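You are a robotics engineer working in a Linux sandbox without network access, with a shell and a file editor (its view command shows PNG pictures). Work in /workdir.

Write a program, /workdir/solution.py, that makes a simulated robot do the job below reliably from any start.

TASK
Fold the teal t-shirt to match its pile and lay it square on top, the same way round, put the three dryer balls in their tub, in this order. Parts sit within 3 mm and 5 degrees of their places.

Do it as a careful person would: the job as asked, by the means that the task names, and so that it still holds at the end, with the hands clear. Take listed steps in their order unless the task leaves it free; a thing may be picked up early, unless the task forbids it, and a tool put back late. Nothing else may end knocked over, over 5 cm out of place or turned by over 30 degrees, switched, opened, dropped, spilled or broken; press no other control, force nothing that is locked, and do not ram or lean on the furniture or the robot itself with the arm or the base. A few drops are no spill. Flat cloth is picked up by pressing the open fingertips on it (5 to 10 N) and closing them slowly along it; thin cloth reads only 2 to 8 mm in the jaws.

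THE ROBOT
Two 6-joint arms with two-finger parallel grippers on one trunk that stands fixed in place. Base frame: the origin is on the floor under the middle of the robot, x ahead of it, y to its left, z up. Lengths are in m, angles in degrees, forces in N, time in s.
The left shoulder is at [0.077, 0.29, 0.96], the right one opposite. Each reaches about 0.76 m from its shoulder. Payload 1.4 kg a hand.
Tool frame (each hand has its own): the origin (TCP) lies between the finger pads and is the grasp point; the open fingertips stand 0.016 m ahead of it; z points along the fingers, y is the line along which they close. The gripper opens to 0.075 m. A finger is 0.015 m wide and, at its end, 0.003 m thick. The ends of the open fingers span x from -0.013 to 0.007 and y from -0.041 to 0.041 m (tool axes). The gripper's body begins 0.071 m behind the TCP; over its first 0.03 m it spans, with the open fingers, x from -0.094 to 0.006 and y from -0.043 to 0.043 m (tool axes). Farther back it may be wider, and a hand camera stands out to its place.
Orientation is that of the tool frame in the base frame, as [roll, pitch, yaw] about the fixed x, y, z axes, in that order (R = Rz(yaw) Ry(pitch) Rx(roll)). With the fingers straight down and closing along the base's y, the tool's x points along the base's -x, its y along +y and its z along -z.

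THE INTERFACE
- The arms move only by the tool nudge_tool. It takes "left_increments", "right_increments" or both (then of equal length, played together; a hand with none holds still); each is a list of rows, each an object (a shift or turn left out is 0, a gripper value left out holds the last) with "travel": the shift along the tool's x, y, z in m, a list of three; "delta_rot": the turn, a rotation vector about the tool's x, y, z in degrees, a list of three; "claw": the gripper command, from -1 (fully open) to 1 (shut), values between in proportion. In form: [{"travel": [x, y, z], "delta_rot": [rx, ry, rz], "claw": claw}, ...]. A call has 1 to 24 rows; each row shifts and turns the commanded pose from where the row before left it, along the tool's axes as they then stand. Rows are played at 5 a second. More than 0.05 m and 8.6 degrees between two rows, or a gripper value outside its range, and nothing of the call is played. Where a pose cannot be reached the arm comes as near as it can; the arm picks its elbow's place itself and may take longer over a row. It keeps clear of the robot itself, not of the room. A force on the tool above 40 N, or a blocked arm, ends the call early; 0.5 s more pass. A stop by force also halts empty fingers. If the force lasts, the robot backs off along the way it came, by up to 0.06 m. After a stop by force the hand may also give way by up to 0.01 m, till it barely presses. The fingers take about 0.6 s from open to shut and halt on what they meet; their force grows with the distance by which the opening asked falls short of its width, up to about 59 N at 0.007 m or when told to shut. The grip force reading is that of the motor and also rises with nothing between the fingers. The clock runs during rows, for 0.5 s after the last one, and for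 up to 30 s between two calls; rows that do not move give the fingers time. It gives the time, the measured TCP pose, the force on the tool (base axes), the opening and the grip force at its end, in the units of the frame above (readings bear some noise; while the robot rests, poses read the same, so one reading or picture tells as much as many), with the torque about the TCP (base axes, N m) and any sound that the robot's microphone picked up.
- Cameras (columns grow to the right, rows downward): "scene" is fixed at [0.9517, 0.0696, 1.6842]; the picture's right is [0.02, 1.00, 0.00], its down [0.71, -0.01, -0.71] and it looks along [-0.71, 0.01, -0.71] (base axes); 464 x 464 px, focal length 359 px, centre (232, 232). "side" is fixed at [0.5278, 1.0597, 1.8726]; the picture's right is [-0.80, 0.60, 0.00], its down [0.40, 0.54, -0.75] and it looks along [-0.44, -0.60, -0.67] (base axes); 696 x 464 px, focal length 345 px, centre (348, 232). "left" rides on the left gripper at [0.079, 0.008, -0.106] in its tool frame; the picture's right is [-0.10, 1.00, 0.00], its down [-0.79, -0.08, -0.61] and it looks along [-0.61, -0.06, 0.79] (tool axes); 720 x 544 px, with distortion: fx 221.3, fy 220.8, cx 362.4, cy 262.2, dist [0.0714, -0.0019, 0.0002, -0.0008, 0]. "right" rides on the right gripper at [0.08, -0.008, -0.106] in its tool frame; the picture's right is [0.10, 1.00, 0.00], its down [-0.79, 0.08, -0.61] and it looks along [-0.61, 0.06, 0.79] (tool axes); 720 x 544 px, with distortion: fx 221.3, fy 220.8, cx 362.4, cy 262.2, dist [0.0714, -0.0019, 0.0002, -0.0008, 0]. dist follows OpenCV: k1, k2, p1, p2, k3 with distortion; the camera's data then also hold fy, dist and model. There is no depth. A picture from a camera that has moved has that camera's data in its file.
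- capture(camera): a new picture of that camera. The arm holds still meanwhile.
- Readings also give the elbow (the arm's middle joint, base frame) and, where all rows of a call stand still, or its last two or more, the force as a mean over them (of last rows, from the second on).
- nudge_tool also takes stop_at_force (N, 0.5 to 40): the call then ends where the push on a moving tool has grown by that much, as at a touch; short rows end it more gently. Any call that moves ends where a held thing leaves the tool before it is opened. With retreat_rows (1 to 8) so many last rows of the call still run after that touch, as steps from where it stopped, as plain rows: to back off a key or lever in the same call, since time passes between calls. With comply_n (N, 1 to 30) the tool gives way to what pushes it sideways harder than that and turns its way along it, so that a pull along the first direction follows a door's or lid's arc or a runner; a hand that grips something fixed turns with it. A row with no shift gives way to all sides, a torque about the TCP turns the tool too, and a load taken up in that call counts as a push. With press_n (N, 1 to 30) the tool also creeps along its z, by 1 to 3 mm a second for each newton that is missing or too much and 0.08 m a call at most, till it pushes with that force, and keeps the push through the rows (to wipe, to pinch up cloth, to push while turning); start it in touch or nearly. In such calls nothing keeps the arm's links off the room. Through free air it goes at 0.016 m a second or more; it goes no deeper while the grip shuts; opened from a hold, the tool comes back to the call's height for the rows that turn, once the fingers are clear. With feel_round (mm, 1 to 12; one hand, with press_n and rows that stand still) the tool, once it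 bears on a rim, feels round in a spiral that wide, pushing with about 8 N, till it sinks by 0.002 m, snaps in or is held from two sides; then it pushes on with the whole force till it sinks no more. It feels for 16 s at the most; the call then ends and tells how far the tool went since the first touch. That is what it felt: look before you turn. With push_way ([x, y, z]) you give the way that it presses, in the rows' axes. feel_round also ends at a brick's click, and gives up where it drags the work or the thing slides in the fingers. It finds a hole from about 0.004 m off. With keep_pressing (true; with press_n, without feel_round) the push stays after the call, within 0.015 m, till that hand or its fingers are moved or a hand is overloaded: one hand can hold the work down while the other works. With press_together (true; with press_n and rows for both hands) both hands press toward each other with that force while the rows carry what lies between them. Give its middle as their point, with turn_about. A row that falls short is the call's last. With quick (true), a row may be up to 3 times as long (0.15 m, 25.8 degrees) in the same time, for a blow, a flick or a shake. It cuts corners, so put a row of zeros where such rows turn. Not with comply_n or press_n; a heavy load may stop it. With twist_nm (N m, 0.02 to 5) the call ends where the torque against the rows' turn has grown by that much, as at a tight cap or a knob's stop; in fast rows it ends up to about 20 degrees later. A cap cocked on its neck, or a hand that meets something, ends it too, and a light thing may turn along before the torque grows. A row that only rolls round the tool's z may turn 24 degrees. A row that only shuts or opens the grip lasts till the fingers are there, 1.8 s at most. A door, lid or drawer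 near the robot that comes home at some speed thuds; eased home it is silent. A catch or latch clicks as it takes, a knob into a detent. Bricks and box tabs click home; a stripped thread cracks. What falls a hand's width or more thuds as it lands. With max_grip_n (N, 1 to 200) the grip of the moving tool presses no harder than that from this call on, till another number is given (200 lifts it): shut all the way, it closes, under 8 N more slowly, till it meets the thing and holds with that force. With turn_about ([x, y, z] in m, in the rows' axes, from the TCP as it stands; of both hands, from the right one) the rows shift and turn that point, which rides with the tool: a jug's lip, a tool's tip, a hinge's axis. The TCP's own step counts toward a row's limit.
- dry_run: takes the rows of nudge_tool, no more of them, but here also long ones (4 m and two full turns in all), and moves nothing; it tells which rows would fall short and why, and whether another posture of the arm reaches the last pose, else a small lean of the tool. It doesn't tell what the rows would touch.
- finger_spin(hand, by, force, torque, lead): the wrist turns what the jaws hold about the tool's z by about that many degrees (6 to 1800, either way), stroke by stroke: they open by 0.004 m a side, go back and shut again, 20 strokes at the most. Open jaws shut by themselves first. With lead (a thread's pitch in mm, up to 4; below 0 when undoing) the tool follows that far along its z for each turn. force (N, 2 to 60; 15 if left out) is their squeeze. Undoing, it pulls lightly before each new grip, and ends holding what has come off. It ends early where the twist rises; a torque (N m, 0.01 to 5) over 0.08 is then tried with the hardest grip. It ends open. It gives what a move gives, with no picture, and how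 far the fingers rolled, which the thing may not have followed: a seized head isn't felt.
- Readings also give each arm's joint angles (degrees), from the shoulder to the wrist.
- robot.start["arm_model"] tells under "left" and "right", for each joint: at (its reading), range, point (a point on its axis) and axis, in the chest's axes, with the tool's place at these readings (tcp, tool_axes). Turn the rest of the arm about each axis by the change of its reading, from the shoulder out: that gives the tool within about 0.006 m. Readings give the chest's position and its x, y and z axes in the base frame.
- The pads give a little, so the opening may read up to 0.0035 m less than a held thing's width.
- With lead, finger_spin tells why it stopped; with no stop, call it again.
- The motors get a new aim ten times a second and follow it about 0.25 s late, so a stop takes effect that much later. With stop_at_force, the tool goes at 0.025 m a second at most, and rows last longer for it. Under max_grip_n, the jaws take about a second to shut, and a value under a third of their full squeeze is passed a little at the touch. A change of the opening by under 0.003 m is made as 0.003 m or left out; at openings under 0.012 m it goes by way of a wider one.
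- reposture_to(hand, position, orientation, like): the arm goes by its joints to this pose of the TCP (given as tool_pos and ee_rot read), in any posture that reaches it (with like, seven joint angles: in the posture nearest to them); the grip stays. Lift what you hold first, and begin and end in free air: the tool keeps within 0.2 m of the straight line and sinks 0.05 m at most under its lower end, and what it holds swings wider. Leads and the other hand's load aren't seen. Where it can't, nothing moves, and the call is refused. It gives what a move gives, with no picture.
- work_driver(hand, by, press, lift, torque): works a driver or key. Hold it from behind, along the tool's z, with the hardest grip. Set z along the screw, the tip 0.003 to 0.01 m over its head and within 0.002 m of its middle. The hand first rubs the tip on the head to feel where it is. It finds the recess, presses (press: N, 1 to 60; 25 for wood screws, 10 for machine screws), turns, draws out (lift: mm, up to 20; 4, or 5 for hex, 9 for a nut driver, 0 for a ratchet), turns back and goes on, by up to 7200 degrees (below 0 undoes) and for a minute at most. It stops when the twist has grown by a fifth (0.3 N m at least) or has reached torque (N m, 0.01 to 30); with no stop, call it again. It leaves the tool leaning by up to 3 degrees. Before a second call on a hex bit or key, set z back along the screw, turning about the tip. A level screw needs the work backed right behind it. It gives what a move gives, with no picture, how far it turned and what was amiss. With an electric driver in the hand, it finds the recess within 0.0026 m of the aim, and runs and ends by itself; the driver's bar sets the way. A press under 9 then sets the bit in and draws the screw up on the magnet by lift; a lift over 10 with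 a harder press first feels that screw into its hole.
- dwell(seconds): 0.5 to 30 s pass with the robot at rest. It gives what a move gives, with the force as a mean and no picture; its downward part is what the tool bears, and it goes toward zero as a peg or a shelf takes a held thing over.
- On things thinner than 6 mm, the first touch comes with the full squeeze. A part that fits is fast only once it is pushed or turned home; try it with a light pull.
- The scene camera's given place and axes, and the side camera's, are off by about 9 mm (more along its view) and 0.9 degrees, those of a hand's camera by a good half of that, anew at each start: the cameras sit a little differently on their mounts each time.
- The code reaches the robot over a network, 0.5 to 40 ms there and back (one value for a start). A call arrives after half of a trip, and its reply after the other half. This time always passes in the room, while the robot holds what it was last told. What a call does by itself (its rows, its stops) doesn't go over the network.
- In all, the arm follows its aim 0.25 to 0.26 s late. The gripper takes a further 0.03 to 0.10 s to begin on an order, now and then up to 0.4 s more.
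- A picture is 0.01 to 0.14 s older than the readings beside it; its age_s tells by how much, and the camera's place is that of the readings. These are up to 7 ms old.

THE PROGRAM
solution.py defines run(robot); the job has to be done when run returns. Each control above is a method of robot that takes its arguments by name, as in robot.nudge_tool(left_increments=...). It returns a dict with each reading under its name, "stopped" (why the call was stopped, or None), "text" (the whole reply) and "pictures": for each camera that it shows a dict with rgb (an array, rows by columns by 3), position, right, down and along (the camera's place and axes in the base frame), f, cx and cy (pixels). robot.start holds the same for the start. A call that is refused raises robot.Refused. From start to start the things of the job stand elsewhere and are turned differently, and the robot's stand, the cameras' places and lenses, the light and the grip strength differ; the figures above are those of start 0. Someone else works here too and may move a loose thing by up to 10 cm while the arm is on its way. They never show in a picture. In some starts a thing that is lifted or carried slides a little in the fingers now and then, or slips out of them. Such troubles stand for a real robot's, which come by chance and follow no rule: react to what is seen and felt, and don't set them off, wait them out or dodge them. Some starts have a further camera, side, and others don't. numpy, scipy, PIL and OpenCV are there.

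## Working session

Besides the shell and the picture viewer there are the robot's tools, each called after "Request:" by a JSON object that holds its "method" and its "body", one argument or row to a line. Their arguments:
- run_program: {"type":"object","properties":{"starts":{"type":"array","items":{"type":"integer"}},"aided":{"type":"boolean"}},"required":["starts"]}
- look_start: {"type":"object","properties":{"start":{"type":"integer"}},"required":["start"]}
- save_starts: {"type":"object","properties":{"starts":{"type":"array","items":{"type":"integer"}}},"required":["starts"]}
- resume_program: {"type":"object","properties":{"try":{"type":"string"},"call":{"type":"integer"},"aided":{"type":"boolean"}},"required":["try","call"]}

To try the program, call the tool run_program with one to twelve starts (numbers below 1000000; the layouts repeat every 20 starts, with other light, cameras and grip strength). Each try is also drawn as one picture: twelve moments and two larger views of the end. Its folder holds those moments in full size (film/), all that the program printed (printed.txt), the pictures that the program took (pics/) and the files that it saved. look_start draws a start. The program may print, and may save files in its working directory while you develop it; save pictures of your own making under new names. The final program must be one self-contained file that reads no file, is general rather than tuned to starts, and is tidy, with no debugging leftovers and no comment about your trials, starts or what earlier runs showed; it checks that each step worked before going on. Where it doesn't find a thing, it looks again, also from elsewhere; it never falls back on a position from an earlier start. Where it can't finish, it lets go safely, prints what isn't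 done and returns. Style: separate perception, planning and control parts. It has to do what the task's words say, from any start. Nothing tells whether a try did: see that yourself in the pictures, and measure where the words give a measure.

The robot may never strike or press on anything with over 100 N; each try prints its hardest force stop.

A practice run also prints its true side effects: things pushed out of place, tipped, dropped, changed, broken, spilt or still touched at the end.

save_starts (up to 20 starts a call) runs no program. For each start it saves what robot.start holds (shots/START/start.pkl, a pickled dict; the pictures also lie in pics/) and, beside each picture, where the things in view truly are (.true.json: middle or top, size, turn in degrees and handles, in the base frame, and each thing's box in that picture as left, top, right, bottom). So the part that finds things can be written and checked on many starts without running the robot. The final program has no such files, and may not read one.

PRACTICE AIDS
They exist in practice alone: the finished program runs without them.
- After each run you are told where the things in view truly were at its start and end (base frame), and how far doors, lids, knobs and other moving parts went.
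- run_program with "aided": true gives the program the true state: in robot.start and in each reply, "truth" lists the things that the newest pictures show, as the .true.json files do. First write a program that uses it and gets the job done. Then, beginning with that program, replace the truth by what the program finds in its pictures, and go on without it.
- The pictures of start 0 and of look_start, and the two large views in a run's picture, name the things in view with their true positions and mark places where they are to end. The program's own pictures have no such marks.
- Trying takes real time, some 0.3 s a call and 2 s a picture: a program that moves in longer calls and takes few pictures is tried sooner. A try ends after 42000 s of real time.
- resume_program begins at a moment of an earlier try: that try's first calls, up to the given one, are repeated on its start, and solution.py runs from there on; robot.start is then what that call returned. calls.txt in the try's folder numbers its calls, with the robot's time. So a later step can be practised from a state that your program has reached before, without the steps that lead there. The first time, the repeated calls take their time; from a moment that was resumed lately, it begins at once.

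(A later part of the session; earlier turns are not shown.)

```bash
cd /workdir; cat src/60_job.py exp/c2.py exp/v4.py
```

```text
# ======================================================================================
# The job: the shirt
# ======================================================================================

MOST_STARTS, MOST_LAYS = 5, 4
HELD_BACK, PEEK_LEAN = 0.06, -18.0  # how far short of its place a sleeve halts for a look at the fold, and the hand's lean there
FOLD_TOLERANCE = 0.02
TAPER = 0.09  # by which a sleeve is carried toward the hem, so that its fold runs inward
HEM_INSET, HEM_GATHER = 0.02, 0.028  # the folded hem's width under the pile's, and what a pinch and its fold take up
FOLD_PLACE = 0.08  # from the table's near edge, where the fold across is to lie
HANGING_SLACK, FOLD_LOOP = 0.085, 0.034  # of the length, that is taken up by hanging in a curve and by the fold across
OVER = ((0.0, 0.88), (0.6, 0.42))
LAST_PITCH, LAST_HEIGHT = 0.0, 0.022
LEAST_FLAT, LEAST_MATCH, SIZE_TOLERANCE = 0.82, 0.78, 0.06
EXTRA_WIDTH, EXTRA_LENGTH = 0.006, 0.014  # of the folded shirt, over the outline of the pile's rounded top


class ShirtJob:
    """Folds the shirt and lays it on the pile. Each step looks first, and gives the step that is to follow."""

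    def __init__(self, arms, scout, handler):
        self.arms, self.scout, self.handler = arms, scout, handler
        self.first_grips, self.starts, self.lays = [], 1, 0
        self.lay = self.body = self.sighting = None

    def run(self):
        """Go through the steps, trying again or starting over after trouble; tells whether the shirt got done."""
        step, failures = self.open_up, 0
        while step is not None and self.starts <= MOST_STARTS:
            try:
                step, failures = step(), 0
            except Trouble as trouble:
                print(f"{step.__name__}: {trouble}")
                self.handler.put_down()
                failures += 1
                if failures > 2 or isinstance(trouble, OutOfReach):
                    step, failures = self.start_over("the step does not come off"), 0
        return step is None

    def start_over(self, reason, grips=()):
        print(f"starting over: {reason}")
        self.first_grips, self.starts, self.lays = list(grips), self.starts + 1, 0
        return self.open_up

    def open_up(self):
        """Get hold of two tips of the shirt that lie far apart, and lay it out doubled between them."""
        scout, handler, table = self.scout, self.handler, self.scout.table
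        firsts, self.first_grips = self.first_grips, []
        cloth = scout.find("left", scout.shirt_in)
        if cloth is None:
            return self.fetch
        middle = cloth.places.mean(0)
        grips = firsts + sorted(grips_at_tips(cloth, middle, 10), key=lambda grip: grip.edge[0] > middle[0] + 0.03)
        for pick in range(4):
            try:
                held = handler.pinch({"left": grips}, cloth)["left"]
            except OutOfReach:
                return self.fetch
            by_corner = pick > 0 or any(distance(held, first.edge) < 0.04 for first in firsts)
            handler.trail_out()
            scout.go("right", (table.near + 0.07, table.right + 0.03, table.height + 0.31), 16)
            cloth = scout.shirt_in([scout.eyes.look("right")])
            if cloth is None:
                raise Trouble("the shirt is not in sight")
            grips = grips_at_tips(cloth, self.arms.tip("left")[:2], 3)
            long_enough = distance(grips[0].edge, self.arms.tip("left")[:2]) > NECK[1] - 0.01 * pick
            if by_corner and long_enough and handler.choose_grip("right", grips[:1]):
                break
            handler.let_go()
        else:
            raise Trouble("no two tips of the shirt could be had")
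        handler.pinch({"right": grips[:1]}, cloth)
        self.lay = handler.lay_out(BY_TIPS)
        return self.spread_out

    def fetch(self):
        """Bring the shirt back to the free part of the table from where only the right hand reaches it."""
        scout, handler = self.scout, self.handler
        cloths = scout.find("right", lambda views: find_cloths(views, scout.pile.height, within=scout.table.cells(WORK_AREA)))
        if cloths is None:
            raise Trouble("the shirt is not in sight")
        cloth = max(cloths, key=lambda cloth: (scout.pile.outside(cloth.places) > 0.01).sum())
        grips = grips_at_tips(cloth, scout.pile.middle, 8)
        handler.pinch({"right": [replace(grip, bite=0.04) for grip in grips]}, cloth)
        handler.carry([[{"right": self.arms.tip("right") + (0, 0, 0.2)}]], 0.24, handler.headings())
        handler.put_down()
        return self.start_over("the shirt was out of the left hand's reach")

    def spread_out(self):
        """Take the laid shirt where it will hang more open, and lay it again: in the end by its hem, front down."""
        cloth = self.scout.look_at_shirt()
        spread = find_spread(cloth, self.lay)
        if spread.lies_open() and wearers_right(cloth) * left_of(spread.outline().way)[1] < 0:
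            return self.start_over("the shirt would come to lie front up", grips_to_start_over(cloth, spread))
        for grips, laying in holds_for(cloth, spread) if self.lays < MOST_LAYS else []:
            with suppress(OutOfReach):
                self.handler.pinch(grips, cloth)
                self.lay, self.lays = self.handler.lay_out(laying), self.lays + 1
                return self.measure if laying == BY_HEM else self.spread_out
        return self.start_over("the shirt does not come open", grips_to_start_over(cloth, spread))

    def measure(self):
        """See that the shirt lies flat and front down, and where its middle line runs."""
        cloth = self.scout.look_at_shirt()
        flat = find_flat(cloth)
        if flat.overlap < LEAST_FLAT:
            return self.spread_out
        self.body, self.sighting = find_body(cloth, flat), cloth
        return self.fold_sleeves

    def follow_body(self):
        """Look at the partly folded shirt, and move its body along if it has shifted."""
        cloth = self.scout.look_at_shirt()
        shift = find_drift(self.sighting, cloth)[0]
        self.body, self.sighting = replace(self.body, middle=self.body.middle + shift), cloth
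        core = cloth.grid.paint(Box(self.body.place(0.12, 0), self.body.way, 0.14, 0.13, 0.0).corners())
        if cloth.mask[core].mean() < 0.95:
            raise Trouble("the shirt no longer lies flat")
        return cloth

    @property
    def width(self):
        return self.scout.pile.width + EXTRA_WIDTH

    def fold_sleeves(self):
        """Fold both shoulders in to the width of the pile."""
        for side in (1, -1):
            cloth = self.follow_body()
            if side_edge(cloth, self.body, side, 0.25, 0.48).max(initial=0) > self.width / 2 + 2 * FOLD_TOLERANCE:
                other = shoulder_edge(cloth, self.body, -side) or self.width / 2
                self.fold_sleeve(cloth, side, self.width - other if abs(other - self.width / 2) < 0.025 else self.width / 2)
        return self.fold_hem

    def fold_sleeve(self, cloth, side, line):
        """Carry a sleeve over the back, until the fold is seen to lie this far from the middle line."""
        scout, handler, arms, body = self.scout, self.handler, self.arms, self.body
        grip, inward = sleeve_grip(cloth, body, side), unit(-side * left_of(body.way) - TAPER * body.way)
        held = handler.pinch({"left": [grip]}, cloth)["left"]
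        start, heading = arms.tip("left")[:2], {"left": heading_of(-body.way)}
        halt = start + (2 * (side * body.local(held)[1] - line) - 0.015 - HELD_BACK) * inward
        arc = fold_arc(start, halt, scout.table.height, 0.044)
        handler.carry([[{"left": place} for place in arc]], 0.16, heading, PEEK_LEAN)
        close = scout.close_up(scout.eyes.look("left"), cloth, halt, 0.26)
        edge = close and find_fold(cloth, close, body, side)
        rest = HELD_BACK if edge is None else np.clip(2 * (edge - line), -0.02, 0.16)
        handler.carry([[{"left": at(halt + share * rest * inward, scout.table.height + height)}
                        for share, height in ((0.8, 0.04), (1.0, 0.024))]], 0.12, heading)
        handler.let_go()

    def fold_hem(self):
        """Fold both sides of the hem in. A pinch drags the hem aside, so each fold goes by the width that is left."""
        handler, width = self.handler, self.width - HEM_INSET
        for _ in range(3):
            cloth, body = self.follow_body(), self.body
            low = body.length - length_of(cloth, body)
            edges = {side: np.quantile(np.r_[side_edge(cloth, body, side, low + 0.015, low + 0.08), 0.05], 0.7) for side in (1, -1)}
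            excess, side = sum(edges.values()) - width, 1 if edges[1] > edges[-1] - 0.04 else -1
            if excess < 2 * FOLD_TOLERANCE:
                break
            take = excess / 2 if excess > 0.125 else excess
            handler.pinch({"left": hem_grips(cloth, body, side, low)}, cloth)
            start = self.arms.tip("left")[:2]
            end = start - side * 2 * max(take - HEM_GATHER, 0.02) * left_of(body.way)
            handler.carry([[{"left": place} for place in fold_arc(start, end, self.scout.table.height, 0.02)]], 0.16, handler.headings())
            handler.let_go()
        return self.fold_across

    def fold_across(self):
        """Lift the shoulders, which draws the hem into reach, and lay them over onto the hem."""
        scout, handler, arms, table = self.scout, self.handler, self.arms, self.scout.table
        cloth = self.follow_body()
        strip = find_strip(cloth, self.body)
        if abs(strip.width - self.width) > 0.05 or cloth.match(strip) < 0.75:
            return self.start_over("the sides did not fold straight")
        held = handler.pinch(end_grips(cloth, strip, SHOULDER_BITE), cloth)
        beyond = strip.length / 2 - strip.local((held["left"] + held["right"]) / 2)[0]
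        starts = {hand: arms.tip(hand)[:2] + 0.002 * SIDE[hand] * left_of(strip.way) for hand in HANDS}
        middle, headings = (starts["left"] + starts["right"]) / 2, handler.headings()

        def station(ahead, height):
            return {hand: at(starts[hand] - ahead * strip.way, table.height + height) for hand in HANDS}

        top = scout.pile.length + EXTRA_LENGTH
        hem = table.near + FOLD_PLACE + strip.length - top - FOLD_LOOP - middle[0]
        handler.carry([[station(0, strip.length - beyond - hem + HANGING_SLACK)]], 0.2, headings, END_LEAN)
        seen = find_hem([scout.eyes.look(hand) for hand in HANDS], replace(strip, middle=middle), -hem)
        end, radius = (hem if seen is None else -seen) - strip.length + 2 * top + FOLD_LOOP - beyond, top - beyond
        handler.carry(([station(end - cut - (1 - ahead) * radius, height * radius) for ahead, height in OVER] + [station(end - cut, 0.03)]
                       for cut in (0, 0.01, 0.02, 0.03)), 0.16, headings, END_LEAN)
        handler.let_go()
        return self.stack

    def stack(self):
        """Hang the folded shirt from its fold, carry it over the balls, and lay it on the pile from the collar end on."""
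        scout, handler, arms = self.scout, self.handler, self.arms
        pile = scout.look_at_pile()
        cloth = scout.look_at_shirt(0.012)
        packet = box_around(cloth.places, AHEAD, cloth.height)
        if max(abs(packet.length - pile.length), abs(packet.width - pile.width)) > SIZE_TOLERANCE or cloth.match(packet) < LEAST_MATCH:
            return self.start_over("the folded shirt does not match the pile")
        held = {hand: packet.local(place) for hand, place in handler.pinch(end_grips(cloth, packet, FOLD_BITE), cloth).items()}
        starts = {hand: arms.tip(hand)[:2] - 0.002 * SIDE[hand] * left_of(packet.way) for hand in HANDS}
        depth, fold = length_of(cloth, packet) - 0.01, np.mean([along for along, _ in held.values()])
        ends = {hand: pile.place(along - fold - depth / 2, across - 0.002 * SIDE[hand]) for hand, (along, across) in held.items()}
        handler.carry([[{hand: at(starts[hand] + ahead * depth * packet.way, height) for hand in HANDS} for ahead, height in
                        ((0.5, scout.table.height + 0.8 * depth), (0.3, pile.height + depth + 0.07))]],
                      0.2, handler.headings(), END_LEAN)
        headings = {hand: heading + heading_of(pile.way) - heading_of(packet.way) for hand, heading in handler.headings().items()}

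        def station(ahead, height):
            return {hand: at(ends[hand] + ahead * pile.way, pile.height + height) for hand in HANDS}

        handler.carry(([station(0.04, depth + 0.08), station(far, depth + 0.03), station(far, depth - 0.02),
                        station(0.35 * far, 0.5 * depth), station(0.02, 0.05)]
                       for far in np.arange(depth + 0.02, depth - 0.08, -0.01)), (0.24, 0.15, 0.12, 0.12, 0.12), headings, END_LEAN)
        lags = {hand: arms.lag(hand) for hand in HANDS}
        handler.carry(([{hand: place - share * lags[hand] for hand, place in station(0, LAST_HEIGHT).items()}] for share in (1, 0)),
                      0.1, headings, END_LEAN, LAST_PITCH)
        handler.let_go()
        return self.check_stack

    def check_stack(self):
        scout, pile = self.scout, self.scout.pile
        cloths = scout.find("right", lambda views: find_cloths(views, pile.height + 0.01))
        tops = [cloth for cloth in cloths or [] if pile.outside(cloth.places.mean(0)) < 0]
        if not tops or pile.outside(tops[0].rim).max() > 0.06:
            return self.start_over("the shirt does not lie square on the pile")
        return None


# ======================================================================================
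# The job: the balls
# ======================================================================================

BALL_COUNT, BALL_SQUEEZE = 3, 15.0
RELEASE_HEIGHT = 0.018  # of a ball's middle over the tub's rim, so that the fingers open above the rim


class BallJob:
    """Puts the balls in their tub."""

    def __init__(self, arms, scout):
        self.arms, self.scout = arms, scout

    def run(self):
        """Move ball after ball, looking in between; gives the number of balls that are not seen in the tub."""
        missing = BALL_COUNT
        for _ in range(10):
            try:
                loose, inside = self.look()
                missing = max(BALL_COUNT - len(inside), len(loose))
                if not loose:
                    break
                self.move_ball(loose, inside)
            except Trouble as trouble:
                print(f"balls: {trouble}")
                self.set_down()
        return missing

    def look(self):
        """The balls outside the tub, the nearest first, and those in it."""
        scout, table = self.scout, self.scout.table
        scout.make_way("right")
        scout.go("right", at((scout.tub.middle if scout.tub else table.board) - (0.18, 0.02), table.height + 0.26), 20)
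        close = [scout.eyes.look("right")]
        scout.tub = find_tub(close, table) or scout.find("right", lambda views: find_tub(views, table))
        if scout.tub is None:
            raise Trouble("the tub is not in sight")
        inside = [ball for ball in find_balls(close, table.height + BALL_HEIGHT) if scout.tub.outside(ball) < 0]
        loose = []

        def all_found(views):
            loose[:] = [ball for ball in find_balls(views, table.height + BALL_HEIGHT) if scout.tub.outside(ball) > 0.005
                        and ball[0] > table.near]
            return len(loose) + len(inside) >= BALL_COUNT

        if not scout.find("right", all_found) and not loose:
            scout.find("left", all_found)
        return sorted(loose, key=lambda ball: ball[0]), inside

    def reach(self, hand, place, obstacles, **options):
        """An attitude in which a hand can come down on a place; None if there is none."""
        floor = self.scout.table.height + BALL_HEIGHT - BALL_RADIUS
        for turn in rank_attitudes(hand, place - (0, 0, 0.012), floor, obstacles, **options):
            if self.arms.can_go({hand: [(place + (0, 0, height), turn) for height in (0.12, 0.0)]}):
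                return turn
        return None

    def move_ball(self, loose, inside):
        arms, scout, ball = self.arms, self.scout, loose[0]
        obstacles = ball_spheres(loose[1:] + inside) + rim_spheres(scout.tub)
        hand = "right" if ball[1] < 0.08 else "left"
        scout.make_way(hand)
        nearest = min((sphere[:2] for sphere in obstacles), key=lambda place: distance(place, ball[:2]))
        turn = self.reach(hand, ball, obstacles, jaws=heading_of(nearest - ball[:2]) + 90 if distance(nearest, ball[:2]) < 0.07 else None)
        if turn is None:
            raise Trouble("a ball is out of reach")
        arms.move({hand: [(ball + (0, 0, 0.14), turn), ball + (0, 0, HOVER)]}, (0.5, 0.24), FULL_OPENING)
        seen = find_balls([scout.eyes.look(hand)], ball[2], Grid(ball[:2] - 0.07, ball[:2] + 0.07))
        near = [other for other in seen if distance(other, ball) < 0.025]
        if not near:
            raise Trouble("a ball is no longer where it was seen")
        ball = near[0] - arms.lag(hand)
        arms.move({hand: [ball + (0, 0, 0.045), ball]}, 0.1)
        arms.grip([hand], 0.0, max_grip_n=BALL_SQUEEZE)
        self.check_hold(hand)
        arms.move({hand: [ball + (0, 0, 0.1)]}, 0.2)
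        for spot in free_spots(scout.tub, inside):
            spot = at(spot, scout.tub.height + RELEASE_HEIGHT)
            turn = self.reach(hand, spot, obstacles, like=arms.wish[hand], tilt=40)
            if turn is not None:
                break
        else:
            raise Trouble("the tub is out of reach")
        arms.move({hand: [(spot + (0, 0, 0.05), turn)]}, 0.2, rest=1)
        self.check_hold(hand)
        arms.move({hand: [spot - arms.lag(hand)]}, 0.08)
        arms.grip([hand], 2 * BALL_RADIUS + 0.012)
        arms.rise([hand], 0.1)

    def holds(self, hand):
        return 1.4 * BALL_RADIUS < self.arms.opening(hand) < 2.3 * BALL_RADIUS

    def check_hold(self, hand):
        if not self.holds(hand):
            raise Trouble("the ball is not between the fingers")

    def set_down(self):
        """Put a ball that is still in a hand down on the bare table."""
        arms, table = self.arms, self.scout.table
        for hand in filter(self.holds, HANDS):
            spot = np.array([table.near + 0.12, table.board[1] + 0.08, table.height + BALL_RADIUS + 0.003])
            with suppress(Trouble):
                arms.rise([hand], 0.08)
                arms.move({hand: [(spot + (0, 0, 0.12), attitude(bearing(hand, spot), 6)), spot]}, (0.2, 0.1))
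                arms.grip([hand], FULL_OPENING)


def run(robot):
    arms = Arms(robot)
    scout = Scout(robot, arms)
    handler = Handler(arms, scout)
    undone = ["the shirt is not folded and on its pile", "the balls are not in their tub"]
    try:
        scout.survey()
        if ShirtJob(arms, scout, handler).run():
            missing = BallJob(arms, scout).run()
            undone = [f"{missing} of the balls are not seen in the tub"] if missing else []
    except Trouble as trouble:
        print(trouble)
    handler.let_go()
    with suppress(Trouble):
        scout.make_way("right")
        scout.make_way("left")
    print("Not done: " + "; ".join(undone) if undone else "Done: the shirt lies on its pile and the balls are in their tub.")
_run=run
VARIANTS=globals().get('VARIANTS',lambda n:{})
def rnd(x):
    if isinstance(x,dict): return {k:rnd(v) for k,v in x.items()}
    if isinstance(x,Box): return 'Box(%s hd %.1f L %.3f W %.3f)'%(rnd(x.middle),heading_of(x.way),x.length,x.width)
    if isinstance(x,Spread): return 'Spread(ov %.3f dbl %d o %s hd %.0f shr %.2f)'%(x.overlap,x.doubled,rnd(x.origin),x.heading,x.shrink)
    if isinstance(x,(list,tuple)): return [rnd(v) for v in x]
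    if isinstance(x,(np.ndarray,float,np.floating)): return np.round(np.asarray(x,float),3).tolist()
    return x
def run(robot):
    global print; import builtins; print=builtins.print
    bot=Logged(robot,globals().get('MINUTES',100)); G=globals(); saved=[]; say=print
    def patch(owner,name,new):
        d=owner if isinstance(owner,dict) else None; old=d[name] if d is not None else getattr(owner,name); saved.append((owner,name,old))
        d.__setitem__(name,new) if d is not None else setattr(owner,name,new); return old
    def shirt():
        t=bot.thing('teal t-shirt') if bot.truth else None
        return t and ((np.array(t[0]['own_corners']+[t[0]['neck']])*1000).round().astype(int).tolist(),t[0].get('top_z'))
    def spy(owner,name,before=None,after=None):
        def new(*a,**k):
            if before: before(*a)
            r=old(*a,**k)
            if after: after(r,*a)
            return r
        new.__name__=name; old=patch(owner,name,new)
    def shots(*a):
        for c in ('scene','side'):
            if c in bot.start['pictures']: bot.capture(camera=c)
    V=VARIANTS(bot.number); bot.note('variant',V)
    for k,v in V.items(): patch(G,k,v)
    print=lambda *a:bot.note('PRINT',*a); jobs=[]
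    for n in ('open_up','fetch','spread_out','measure','fold_sleeves','fold_hem','fold_across','stack','check_stack'):
        spy(ShirtJob,n,lambda s,n=n:(jobs.append(s),bot.note('==',n,'min %.0f'%((time.time()-bot.t0)/60),shirt())))
    spy(Scout,'survey',None,lambda r,s:bot.note(rnd(list(vars(s.table).values())),rnd(s.pile),s.pile.height,rnd(s.tub),bot.truth and bot.thing('folded teal t-shirt')[-1:]))
    spy(Scout,'shift_at',None,lambda r,s,v,c,g:bot.note('  closer',rnd(g.edge),(r*1000).round().tolist(),'slant %.1f lean %.0f'%(np.degrees(np.arcsin(v.turn.apply([0,1,0])[2])),np.degrees(np.arccos(min(1,-v.turn.apply([0,0,1])[2]))))))
    spy(Handler,'press',None,lambda r,s,p:bot.note('  pressed',[(h,round(s.arms.push(h),1),rnd(s.arms.lag(h)),rnd(s.arms.tip(h)[2])) for h in p]))
    spy(Handler,'pinch',None,lambda r,s,*a:bot.note('  held',rnd(r),[(s.arms.opening(h),round(np.degrees(np.arccos(min(1,-s.arms.turn(h).apply([0,0,1])[2])))),round(s.arms.heading(h))) for h in r],shirt()))
    spy(Handler,'carry',None,lambda r,s,*a:(len(a)>3 and a[3]==END_LEAN and shots()) or bot.note('  carried',[rnd(list(q.values())) for q in r[:2]+r[2:][-1:]],'at',[rnd(s.arms.tip(h)) for h in r[0]],[s.arms.opening(h) for h in r[0]],shirt()))
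    spy(Handler,'hang',None,lambda r,s,l:(shots(),bot.note('  hung',rnd(list(vars(l).values())),rnd(r),shirt())))
    spy(Handler,'let_go',lambda s:s.holding and shots(),lambda r,s:bot.note('  let go',shirt()))
    spy(ShirtJob,'follow_body',None,lambda r,s:bot.note('  body',rnd(s.body),'shoulders',rnd([shoulder_edge(r,s.body,k) for k in (1,-1)])))
    spy(G,'find_spread',None,lambda r,c,*a:bot.note('  spread',rnd(r),'print %.1f'%(c.printed.sum()*0.04)))
    spy(G,'find_fold',None,lambda r,*a:bot.note('  fold edge',rnd(r)))
    spy(G,'find_strip',None,lambda r,c,b:bot.note('  strip',rnd(r),'match %.2f'%c.match(r)))
    spy(G,'find_hem',None,lambda r,*a:bot.note('  hem',rnd(r),'expected',rnd(a[2])))
    spy(G,'hem_grips',None,lambda r,c,b,side,low=0:bot.note('  hem grip',side,rnd(r[0].edge),'up %.3f'%(b.local(r[0].edge)[0]+b.length/2-low),'edges',[rnd(np.quantile(np.r_[side_edge(c,b,k,low+.015,low+.08),.05],.7)) for k in (1,-1)]))
    spy(G,'end_grips',lambda c,b,*a:bot.note('  box',rnd(b),'match %.2f length %.3f'%(c.match(b),length_of(c,b))))
    spy(G,'find_body',None,lambda r,c,f:bot.note('  first body',rnd(r),'length %.3f'%length_of(c,r)))
    spy(Scout,'look_at_pile',None,lambda r,s:(shots(),bot.note('  pile',rnd(r))))
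    spy(BallJob,'run',lambda s:(shots(),bot.note('== balls',bot.truth and bot.thing('teal t-shirt'))),lambda r,s:bot.note('missing',r))
    spy(BallJob,'look',None,lambda r,s:bot.note('  balls',rnd(r),rnd(s.scout.tub),bot.truth and [t['centre'] for t in bot.thing('dryer ball')]))
    try:
        try: _run(bot)
        except Late:
            bot.note('LATE'); say('late')
    except BaseException: bot.note(traceback.format_exc()); say('failed')
    finally:
        print=say
        for owner,name,old in saved[::-1]: owner.__setitem__(name,old) if isinstance(owner,dict) else setattr(owner,name,old)
    print('min %.0f'%((time.time()-bot.t0)/60))
MINUTES=128
def VARIANTS(n):
    order=[40,44,46,47,48,49,51,66,67,12,14,15]; k=order.index(n) if n in order else n%12
    a,b,c=k%2,k//2%2,k//4%2
    return dict(LEAST_MATCH=0.68,SIZE_TOLERANCE=0.09,OVER=(OVER,((0.05,1.0),(0.5,0.8),(0.85,0.42)))[a],
                BY_HEM=replace(BY_HEM,end=(0.415,0.43)[b]),LAST_PITCH=(0.0,15.0)[a^c],SHOULDER_BITE=(0.036,0.028)[b^c])
```

```bash
cd /workdir; cat src/24_shirt.py src/22_scene.py
```

```text
# ======================================================================================
# Perception: how the shirt lies
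# ======================================================================================

# Half of a t-shirt's pattern: across from its middle line, and up from its hem.
HEM, ARMPIT, CUFF, SLEEVE_TIP = (0.178, 0.0), (0.171, 0.28), (0.211, 0.27), (0.266, 0.355)
SHOULDER_SEAM, NECK, NAPE = (0.149, 0.427), (0.06, 0.475), (0.02, 0.465)
HALF_PATTERN = np.array([HEM, ARMPIT, CUFF, SLEEVE_TIP, SHOULDER_SEAM, NECK, NAPE])
PATTERN = np.vstack([HALF_PATTERN, HALF_PATTERN[::-1] * (-1, 1)])
HEM_CORNERS = [np.array(HEM) * (side, 1) for side in (-1, 1)]
PATTERN_GRID = Grid((-0.4, -0.15), (0.4, 0.6), 0.003)


def signed_depth(grid, mask):
    """How far inside the mask each cell is; below 0 outside."""
    return (ndimage.distance_transform_edt(mask) - ndimage.distance_transform_edt(~mask)) * grid.step


PATTERN_DEPTH = signed_depth(PATTERN_GRID, PATTERN_GRID.paint(PATTERN))


def pattern_depth(points):
    return PATTERN_GRID.value(PATTERN_DEPTH, points)


def shoulder_line(across):
    """The point of the pattern's upper outline that lies this far from its middle line."""
    corners = np.array([NAPE, NECK, SHOULDER_SEAM, SLEEVE_TIP])
    return np.array([across, np.interp(abs(across), *corners.T)])


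@dataclass
class Lay:
    """How the shirt was put down: midway between the hands, how far apart they were, and where it trails from them."""
    middle: np.ndarray
    span: float
    trail: np.ndarray

    @property
    def axes(self):
        return np.column_stack([left_of(self.trail), self.trail])


@dataclass
class Spread:
    """The pattern laid over the cloth. If doubled, what was beyond the line between the hands has flopped over it."""
    lay: Lay
    origin: np.ndarray
    heading: float
    shrink: float
    doubled: bool
    overlap: float = 0.0

    @property
    def axes(self):
        return np.column_stack([way_of(self.heading), left_of(way_of(self.heading))])

    def place(self, points):
        local = (np.asarray(points) - self.origin) @ self.axes
        local[..., 1] = (np.abs(local[..., 1]) if self.doubled else local[..., 1]) * self.shrink
        return self.lay.middle + local @ self.lay.axes.T

    def depth(self, local):
        """How far inside the laid pattern places are that are given in the axes of the lay."""
        ahead = pattern_depth(self.origin + local / (1, self.shrink) @ self.axes.T)
        if not self.doubled:
            return ahead
        behind = pattern_depth(self.origin + local / (1, -self.shrink) @ self.axes.T)
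        return np.minimum(np.maximum(ahead, behind), local[..., 1] + 0.008)

    def way_at(self, point, way=(0.0, 1.0)):
        """Where a way on the pattern points on the table, at this point of the pattern."""
        return unit(self.place(point) - self.place(point - 0.01 * np.array(way)))

    def outline(self):
        """The rectangle of the body, its length pointing from the hem to the collar, if it lies in one layer."""
        hem, neck = self.place((0.0, 0.0)), self.place((0.0, NECK[1]))
        return Box((hem + neck) / 2, unit(neck - hem), distance(hem, neck), 2 * HEM[0], 0.0)

    def clearance(self, point):
        """How far a point of the pattern lies clear of the other layer. At the fold the two count as one."""
        local = (np.asarray(point) - self.origin) @ self.axes
        held = distance(np.abs(local), (self.lay.span / 2, 0)) < 0.05
        if not self.doubled or held or abs(local[1]) < 0.03:
            return np.inf
        return -pattern_depth(self.origin + self.axes @ (local * (1, -1)))

    def lies_open(self):
        """Whether the body lies in one layer, along the way that the robot faces."""
        hem = self.place(HEM_CORNERS[0]) - self.place(HEM_CORNERS[1])
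        return (self.overlap > 0.78 and self.outline().length > 0.25
                and np.linalg.norm(hem) > 1.8 * HEM[0] and abs(unit(hem)[1]) > 0.92)


def spread_guesses(lay):
    """The ways in which the pattern can be held by two points near its outline that are as far apart as the hands."""
    rim = Cloth(PATTERN_GRID, PATTERN_DEPTH > 0.018).rim[::4]
    for first in rim:
        apart = np.linalg.norm(rim - first, axis=1) - min(lay.span, 0.5)
        for second in rim[(apart > -0.025) & (apart < 0.04) & (rim[:, 0] + first[0] >= -0.01)]:
            for doubled in (True, False):
                yield Spread(lay, (first + second) / 2, heading_of(second - first), 0.95, doubled)


def find_spread(cloth, lay, guesses=None):
    """The way of laying the pattern over the cloth that fits its outline best."""
    def rate(spread, local, covered):
        inside = np.clip(0.5 + spread.depth(local) / 0.015, 0, 1)
        weights = np.where(np.abs(local[:, 0]) > lay.span / 2 + 0.04, 0.5, 1.0)
        spread.overlap = (weights @ (inside * covered)) / (weights @ (inside + covered - inside * covered))
        return spread.overlap

    def probes(step):
        local = Grid((-0.36, -0.14), (0.36, 0.52), step).points(0)[..., :2].reshape(-1, 2)
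        places = lay.middle + local @ lay.axes.T
        seen = cloth.grid.value(cloth.seen, places)
        return local[seen], cloth.grid.value(cloth.mask, places[seen]).astype(float)

    coarse, fine = probes(0.02), probes(0.008)
    results = []
    for best in sorted(guesses or spread_guesses(lay), key=lambda guess: -rate(guess, *coarse))[:8]:
        rate(best, *fine)
        for size in (2, 2, 1, 1, 1, 0.5, 0.5):
            for step in np.vstack([np.eye(4), -np.eye(4)]) * size * (0.005, 0.005, 1.5, 0.015):
                trial = Spread(lay, best.origin + step[:2], best.heading + step[2],
                               float(np.clip(best.shrink + step[3], 0.85, 1.02)), best.doubled)
                best = max(best, trial, key=lambda spread: spread.overlap or rate(spread, *fine))
        results.append(best)
    return max(results, key=lambda spread: spread.overlap)


def find_flat(cloth):
    """The pattern laid over a shirt that lies in one layer, its collar toward the robot."""
    lay = Lay(cloth.places.mean(0) - (0.24, 0), 0.64, np.array([1.0, 0.0]))
    return find_spread(cloth, lay, [Spread(lay, np.array([0.0, up]), heading, 1.0, False)
                                    for up in np.arange(0.42, 0.52, 0.02) for heading in range(165, 196, 5)])


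def find_body(cloth, spread):
    """The rectangle that the body would fill if it lay in one layer, its length pointing to the collar."""
    body = Box(spread.place((0.0, NECK[1])), spread.way_at(np.array([0.0, NECK[1]])), NECK[1], 2 * HEM[0], 0.0)
    along, across = body.local(cloth.places).T
    return replace(body, middle=body.place(np.quantile(along[np.abs(across) < 0.09], 0.998) + 0.002 - body.length / 2, 0))


def length_of(cloth, box):
    """How long the cloth is along the middle of a rectangle."""
    along, across = box.local(cloth.places).T
    return float(np.ptp(np.quantile(along[np.abs(across) < 0.075], [0.004, 0.996])))


def find_strip(cloth, body):
    """The rectangle of a shirt whose sides are folded in, its axis running from the hem to the collar."""
    places = cloth.places
    along = body.local(places)[:, 0]
    low, high = np.quantile(along, [0.003, 0.997])
    way = unit(places[along > high - 0.15].mean(0) - places[along < low + 0.15].mean(0))
    strip = box_along(places, way, cloth.height)
    low, high = np.quantile(strip.local(places)[:, 0], [0.003, 0.997])
    return replace(strip, middle=strip.place((low + high) / 2, 0), length=high - low + 0.004)


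def find_hem(views, strip, expected):
    """How far along a strip's axis its hem lies, which is about at expected; None if no view shows it."""
    middle = strip.place(expected, 0)
    grid, found = Grid(middle - 0.1, middle + 0.1), []
    for view in views:
        for cloth in find_cloths([view], strip.height, grid, 0.002)[:1]:
            along, across = strip.local(cloth.places).T
            band = along[np.abs(across) < 0.05]
            if len(band) > 300:
                hem = np.quantile(band, 0.02) - 0.002
                if abs(hem - expected) < 0.06 and grid.value(cloth.seen, strip.place(hem - 0.015, 0)):
                    found.append(hem)
    return float(np.mean(found)) if found else None


def side_edge(cloth, body, side, low, high):
    """How far the points of the shirt's outline lie from the middle line, on one side and between two heights above the hem."""
    rim = cloth.rim
    rim = rim[cloth.grid.value(cloth.seen, rim + 0.008 * side * left_of(body.way))]
    along, across = body.local(rim).T
    up = along + body.length / 2
    return side * across[(up > low) & (up < high) & (side * across > 0.05)]


def shoulder_edge(cloth, body, side):
    """How far from the middle line the shirt ends beside the shoulder; None if that is not in sight."""
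    edge = side_edge(cloth, body, side, 0.32, 0.42)
    return float(np.median(edge)) if len(edge) > 15 else None


def find_shift(before, after, cells, reach):
    """How far the cloth in these cells seems shifted from one sighting to the next, and the share that still differs."""
    cells = cells & after.seen
    if cells.sum() < 400:
        return np.zeros(2), 0.0
    stride = 1 + cells.sum() // 1500
    places, covered = places_of(after.grid, cells)[::stride], after.mask[cells][::stride]
    shifts = Grid((-reach, -reach), (reach, reach)).points(0)[..., :2].reshape(-1, 2)
    misfits = np.array([(before.grid.value(before.mask, places - shift) != covered).mean() for shift in shifts])
    best = (misfits + 0.025 * (shifts ** 2).sum(1) / reach ** 2).argmin()
    return shifts[best], float(misfits[best])


def find_drift(before, after):
    """How far the shirt as a whole has shifted between two sightings, judged by the outline that is left unchanged."""
    band = morph(after.grid, after.mask, cv2.MORPH_GRADIENT, 0.008)
    return find_shift(before, after, band, 0.11)


def find_fold(before, close, body, side):
    """The shoulder_edge in a close sighting, taken relative to the parts of the outline that are as they were before."""
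    along, across = np.moveaxis(body.local(close.grid.points(0)), -1, 0)
    unchanged = morph(close.grid, close.mask, cv2.MORPH_GRADIENT, 0.012) & (along > 0) & (side * across < 0.08)
    shift = find_shift(before, close, unchanged, 0.03)[0]
    return shoulder_edge(close, replace(body, middle=body.middle + shift), side)


# ======================================================================================
# Perception: the table and the things on it
# ======================================================================================

WORK_AREA = Grid((0.12, -0.7), (0.9, 0.7))
BALL_RADIUS = 0.0245
BALL_HEIGHT, RIM_HEIGHT = 0.033, 0.049  # of the balls' middles and of the tub's rim, over the table


@dataclass
class Box:
    """A level rectangle: its middle, the way of its length, length, width and height above the floor."""
    middle: np.ndarray
    way: np.ndarray
    length: float
    width: float
    height: float

    def place(self, along, across):
        return self.middle + along * self.way + across * left_of(self.way)

    def local(self, places):
        return (np.asarray(places)[..., :2] - self.middle) @ np.column_stack([self.way, left_of(self.way)])

    def corners(self, margin=0.0):
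        return np.array([self.place(a * (self.length / 2 + margin), b * (self.width / 2 + margin))
                         for a, b in ((-1, -1), (-1, 1), (1, 1), (1, -1))])

    def outside(self, places):
        """How far outside the rectangle places are; below 0 inside."""
        return (np.abs(self.local(places)) - (self.length / 2, self.width / 2)).max(-1)


@dataclass
class Table:
    """The top's height, its near and left edges, where its free part ends on the right, and the board that lies there."""
    height: float
    near: float
    left: float
    right: float
    board: np.ndarray

    def cells(self, grid):
        places = grid.points(0)
        return (places[..., 0] > self.near - 0.045) & (places[..., 1] < self.left + 0.004)


@dataclass
class Cloth:
    """A teal thing from above: the cells that it covers, those of its white print, the cells in sight, and its height."""
    grid: Grid
    mask: np.ndarray
    printed: np.ndarray = None
    seen: np.ndarray = None
    height: float = 0.0

    @property
    def places(self):
        return places_of(self.grid, self.mask)

    @property
    def area(self):
        return self.mask.sum() * self.grid.step ** 2

    @property
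    def rim(self):
        contours = cv2.findContours(self.mask.astype(np.uint8), cv2.RETR_EXTERNAL, cv2.CHAIN_APPROX_NONE)[0]
        return self.grid.place(max(contours, key=len)[:, 0, ::-1])

    @property
    def shows_print(self):
        return self.printed.sum() * self.grid.step ** 2 > 0.0002

    def match(self, box):
        """The share of their joint area that both the cloth and the rectangle cover."""
        shape = self.grid.paint(box.corners())
        return (self.mask & shape).sum() / (self.mask | shape).sum()


def blobs(grid, mask, least_area):
    """The connected parts of a mask, largest first."""
    _, labels, stats, _ = cv2.connectedComponentsWithStats(mask.astype(np.uint8))
    order = 1 + np.argsort(-stats[1:, cv2.CC_STAT_AREA])
    return [labels == index for index in order if stats[index, cv2.CC_STAT_AREA] * grid.step ** 2 > least_area]


def morph(grid, mask, operation, radius):
    return cv2.morphologyEx(mask.astype(np.uint8), operation, grid.disc(radius)) > 0


def places_of(grid, mask):
    return grid.place(np.argwhere(mask))


def hull_of(grid, mask):
    return grid.paint(cv2.convexHull(places_of(grid, mask).astype(np.float32))[:, 0])


def from_above(views, grid, height):
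    """The views blended into one picture of a level plane, the steepest counting most; and the cells in sight."""
    points = grid.points(height)
    total, weights = np.zeros(points.shape), np.zeros(grid.shape)
    for view in views:
        rgb, shown = view.sample(points)
        steepness = (view.position[2] - height) / np.linalg.norm(points - view.position, axis=-1)
        weight = steepness ** 12 * np.minimum(ndimage.distance_transform_edt(shown) * grid.step, 0.03)
        total += rgb * weight[..., None]
        weights += weight
    return (total / np.maximum(weights, 1e-30)[..., None]).astype(np.uint8), weights > 0


def find_height(views, grid, heights, test):
    """The height at which the views agree best about what passes a colour test."""
    def discord(height):
        samples = [view.sample(grid.points(height)) for view in views]
        shown = np.sum([shown for _, shown in samples], axis=0)
        passed = np.sum([test(rgb) & shown for rgb, shown in samples], axis=0)
        return (passed * (shown - passed)).sum() / max((passed * (shown - 1)).sum(), 1) if (passed > 1).any() else 1.0

    return float(min(heights, key=discord))


def box_along(places, way, height, trim=0.015):
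    """The rectangle that places fill, its length along way; small bumps on its sides are left out."""
    axes = np.column_stack([way, left_of(way)])
    low, high = np.quantile(places @ axes, [trim, 1 - trim], axis=0)
    return Box(axes @ (low + high) / 2, np.asarray(way, float), *((high - low) / (1 - 2 * trim)), height)


def box_around(places, toward, height):
    """The smallest such rectangle whose length lies about along toward."""
    boxes = [box_along(places[::3], way_of(heading_of(toward) + turn), height) for turn in np.arange(-45.0, 45.0)]
    return min(boxes, key=lambda box: box.length * box.width)


def find_table_height(views):
    coarse = Grid((0.15, -0.7), (0.9, 0.7), 0.006)
    height = find_height(views, coarse, np.arange(0.6, 0.9, 0.02), is_wood)
    return find_height(views, coarse, height + np.arange(-0.02, 0.021, 0.004), is_wood)


def find_table(views, height):
    """The table's free part, which ends on the right at the board with the balls; None if it is not in sight."""
    grid = WORK_AREA
    rgb, seen = from_above(views, grid, height)
    bare = seen & (is_wood(rgb) | is_teal(rgb))
    parts = blobs(grid, morph(grid, morph(grid, bare, cv2.MORPH_CLOSE, 0.004), cv2.MORPH_OPEN, 0.006), 0.2)
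    if not parts:
        return None
    top = parts[0]
    near = grid.low[0] + grid.step * np.quantile(top.argmax(0)[top.any(0)], 0.2)
    rows = top[grid.cell([near + 0.1, 0])[0]:grid.cell([near + 0.5, 0])[0]]
    left = grid.low[1] + grid.step * np.median(rows.shape[1] - 1 - rows[:, ::-1].argmax(1))
    things = blobs(grid, morph(grid, seen & ~top, cv2.MORPH_OPEN, 0.02), 0.01)
    boards = [thing for thing in things if (thing & is_purple(rgb)).sum() * grid.step ** 2 > BALL_RADIUS ** 2]
    if not boards:
        return None
    board = places_of(grid, boards[0])
    return Table(height, near, left, float(np.quantile(board[:, 1], 0.99)), board.mean(0))


def find_cloths(views, height, grid=WORK_AREA, least_area=0.008, within=True):
    """The teal things, largest first, as far as they lie within the given cells."""
    rgb, seen = from_above(views, grid, height)
    seen = seen & within
    dyed = morph(grid, morph(grid, is_teal(rgb) & seen, cv2.MORPH_CLOSE, 0.002), cv2.MORPH_OPEN, 0.002)
    white = morph(grid, is_white(rgb) & seen, cv2.MORPH_OPEN, 0.004)
    patches = blobs(grid, white, 0.00015)
    printed = np.zeros(grid.shape, bool)
    for patch in patches:
        rim = morph(grid, patch, cv2.MORPH_DILATE, 0.008) & ~morph(grid, patch, cv2.MORPH_DILATE, 0.004) & seen
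        if rim.any() and dyed[rim].mean() > 0.4 and patch.sum() * grid.step ** 2 < 0.012:
            printed |= patch
    joined = dyed | morph(grid, dyed | printed, cv2.MORPH_CLOSE, 0.006) & morph(grid, printed, cv2.MORPH_DILATE, 0.008)
    return [Cloth(grid, ndimage.binary_fill_holes(part), printed & part, seen, height)
            for part in blobs(grid, joined, least_area)]


def find_pile(views, height):
    """The top of the pile, its length pointing from the printed fold to the collar; None if it is not in sight."""
    for cloth in find_cloths(views, height):
        if cloth.shows_print:
            box = box_around(cloth.places, cloth.places.mean(0) - places_of(cloth.grid, cloth.printed).mean(0), height)
            if cloth.match(box) > 0.88 and box.middle[1] < 0:
                return box
    return None


def find_tub(views, table):
    """The rim of the square white tub; None if it is not in sight. Its near side blends with the wall below it."""
    grid, height = WORK_AREA, table.height + RIM_HEIGHT
    rgb, seen = from_above(views, grid, height)
    rgb = cv2.GaussianBlur(rgb, (0, 0), 1.5)
    wood = blobs(grid, morph(grid, is_wood(rgb) & seen, cv2.MORPH_OPEN, 0.006), 0.02)
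    if not wood:
        return None
    red, blue = chroma(rgb)
    white = seen & hull_of(grid, np.any(wood, axis=0)) & (red > -0.12) & (red < 0.3) & (blue > -0.095) & (rgb[..., 1] > 30)
    solid = morph(grid, ndimage.binary_fill_holes(white), cv2.MORPH_OPEN, 0.036)
    for part in blobs(grid, solid, 0.008):
        places = places_of(grid, morph(grid, part, cv2.MORPH_DILATE, 0.008) & white)
        rim = box_along(places[places[:, 0] > places[:, 0].max() - 0.09], np.array([1.0, 0.0]), height)
        if 0.11 < rim.width < 0.17 and distance(rim.middle, table.board) < 0.25:
            return Box(rim.place((rim.length - rim.width) / 2, 0), rim.way, rim.width, rim.width, height)
    return None


def find_balls(views, height, grid=WORK_AREA):
    """Middles of the purple balls, taken to lie at this height."""
    rgb, seen = from_above(views, grid, height)
    depth = ndimage.distance_transform_edt(morph(grid, is_purple(rgb) & seen, cv2.MORPH_CLOSE, 0.004)) * grid.step
    depth = cv2.GaussianBlur(depth, (0, 0), 0.003 / grid.step)
    balls = []
    while depth.max() > 0.4 * BALL_RADIUS and len(balls) < 6:
        peak = grid.place(np.unravel_index(depth.argmax(), depth.shape))
        apart = np.linalg.norm(grid.points(height)[..., :2] - peak, axis=-1)
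        core = depth * (apart < 0.6 * BALL_RADIUS) > 0.7 * depth.max()
        balls.append(at(places_of(grid, core).mean(0), height))
        depth[apart < 1.5 * BALL_RADIUS] = 0
    return balls
```

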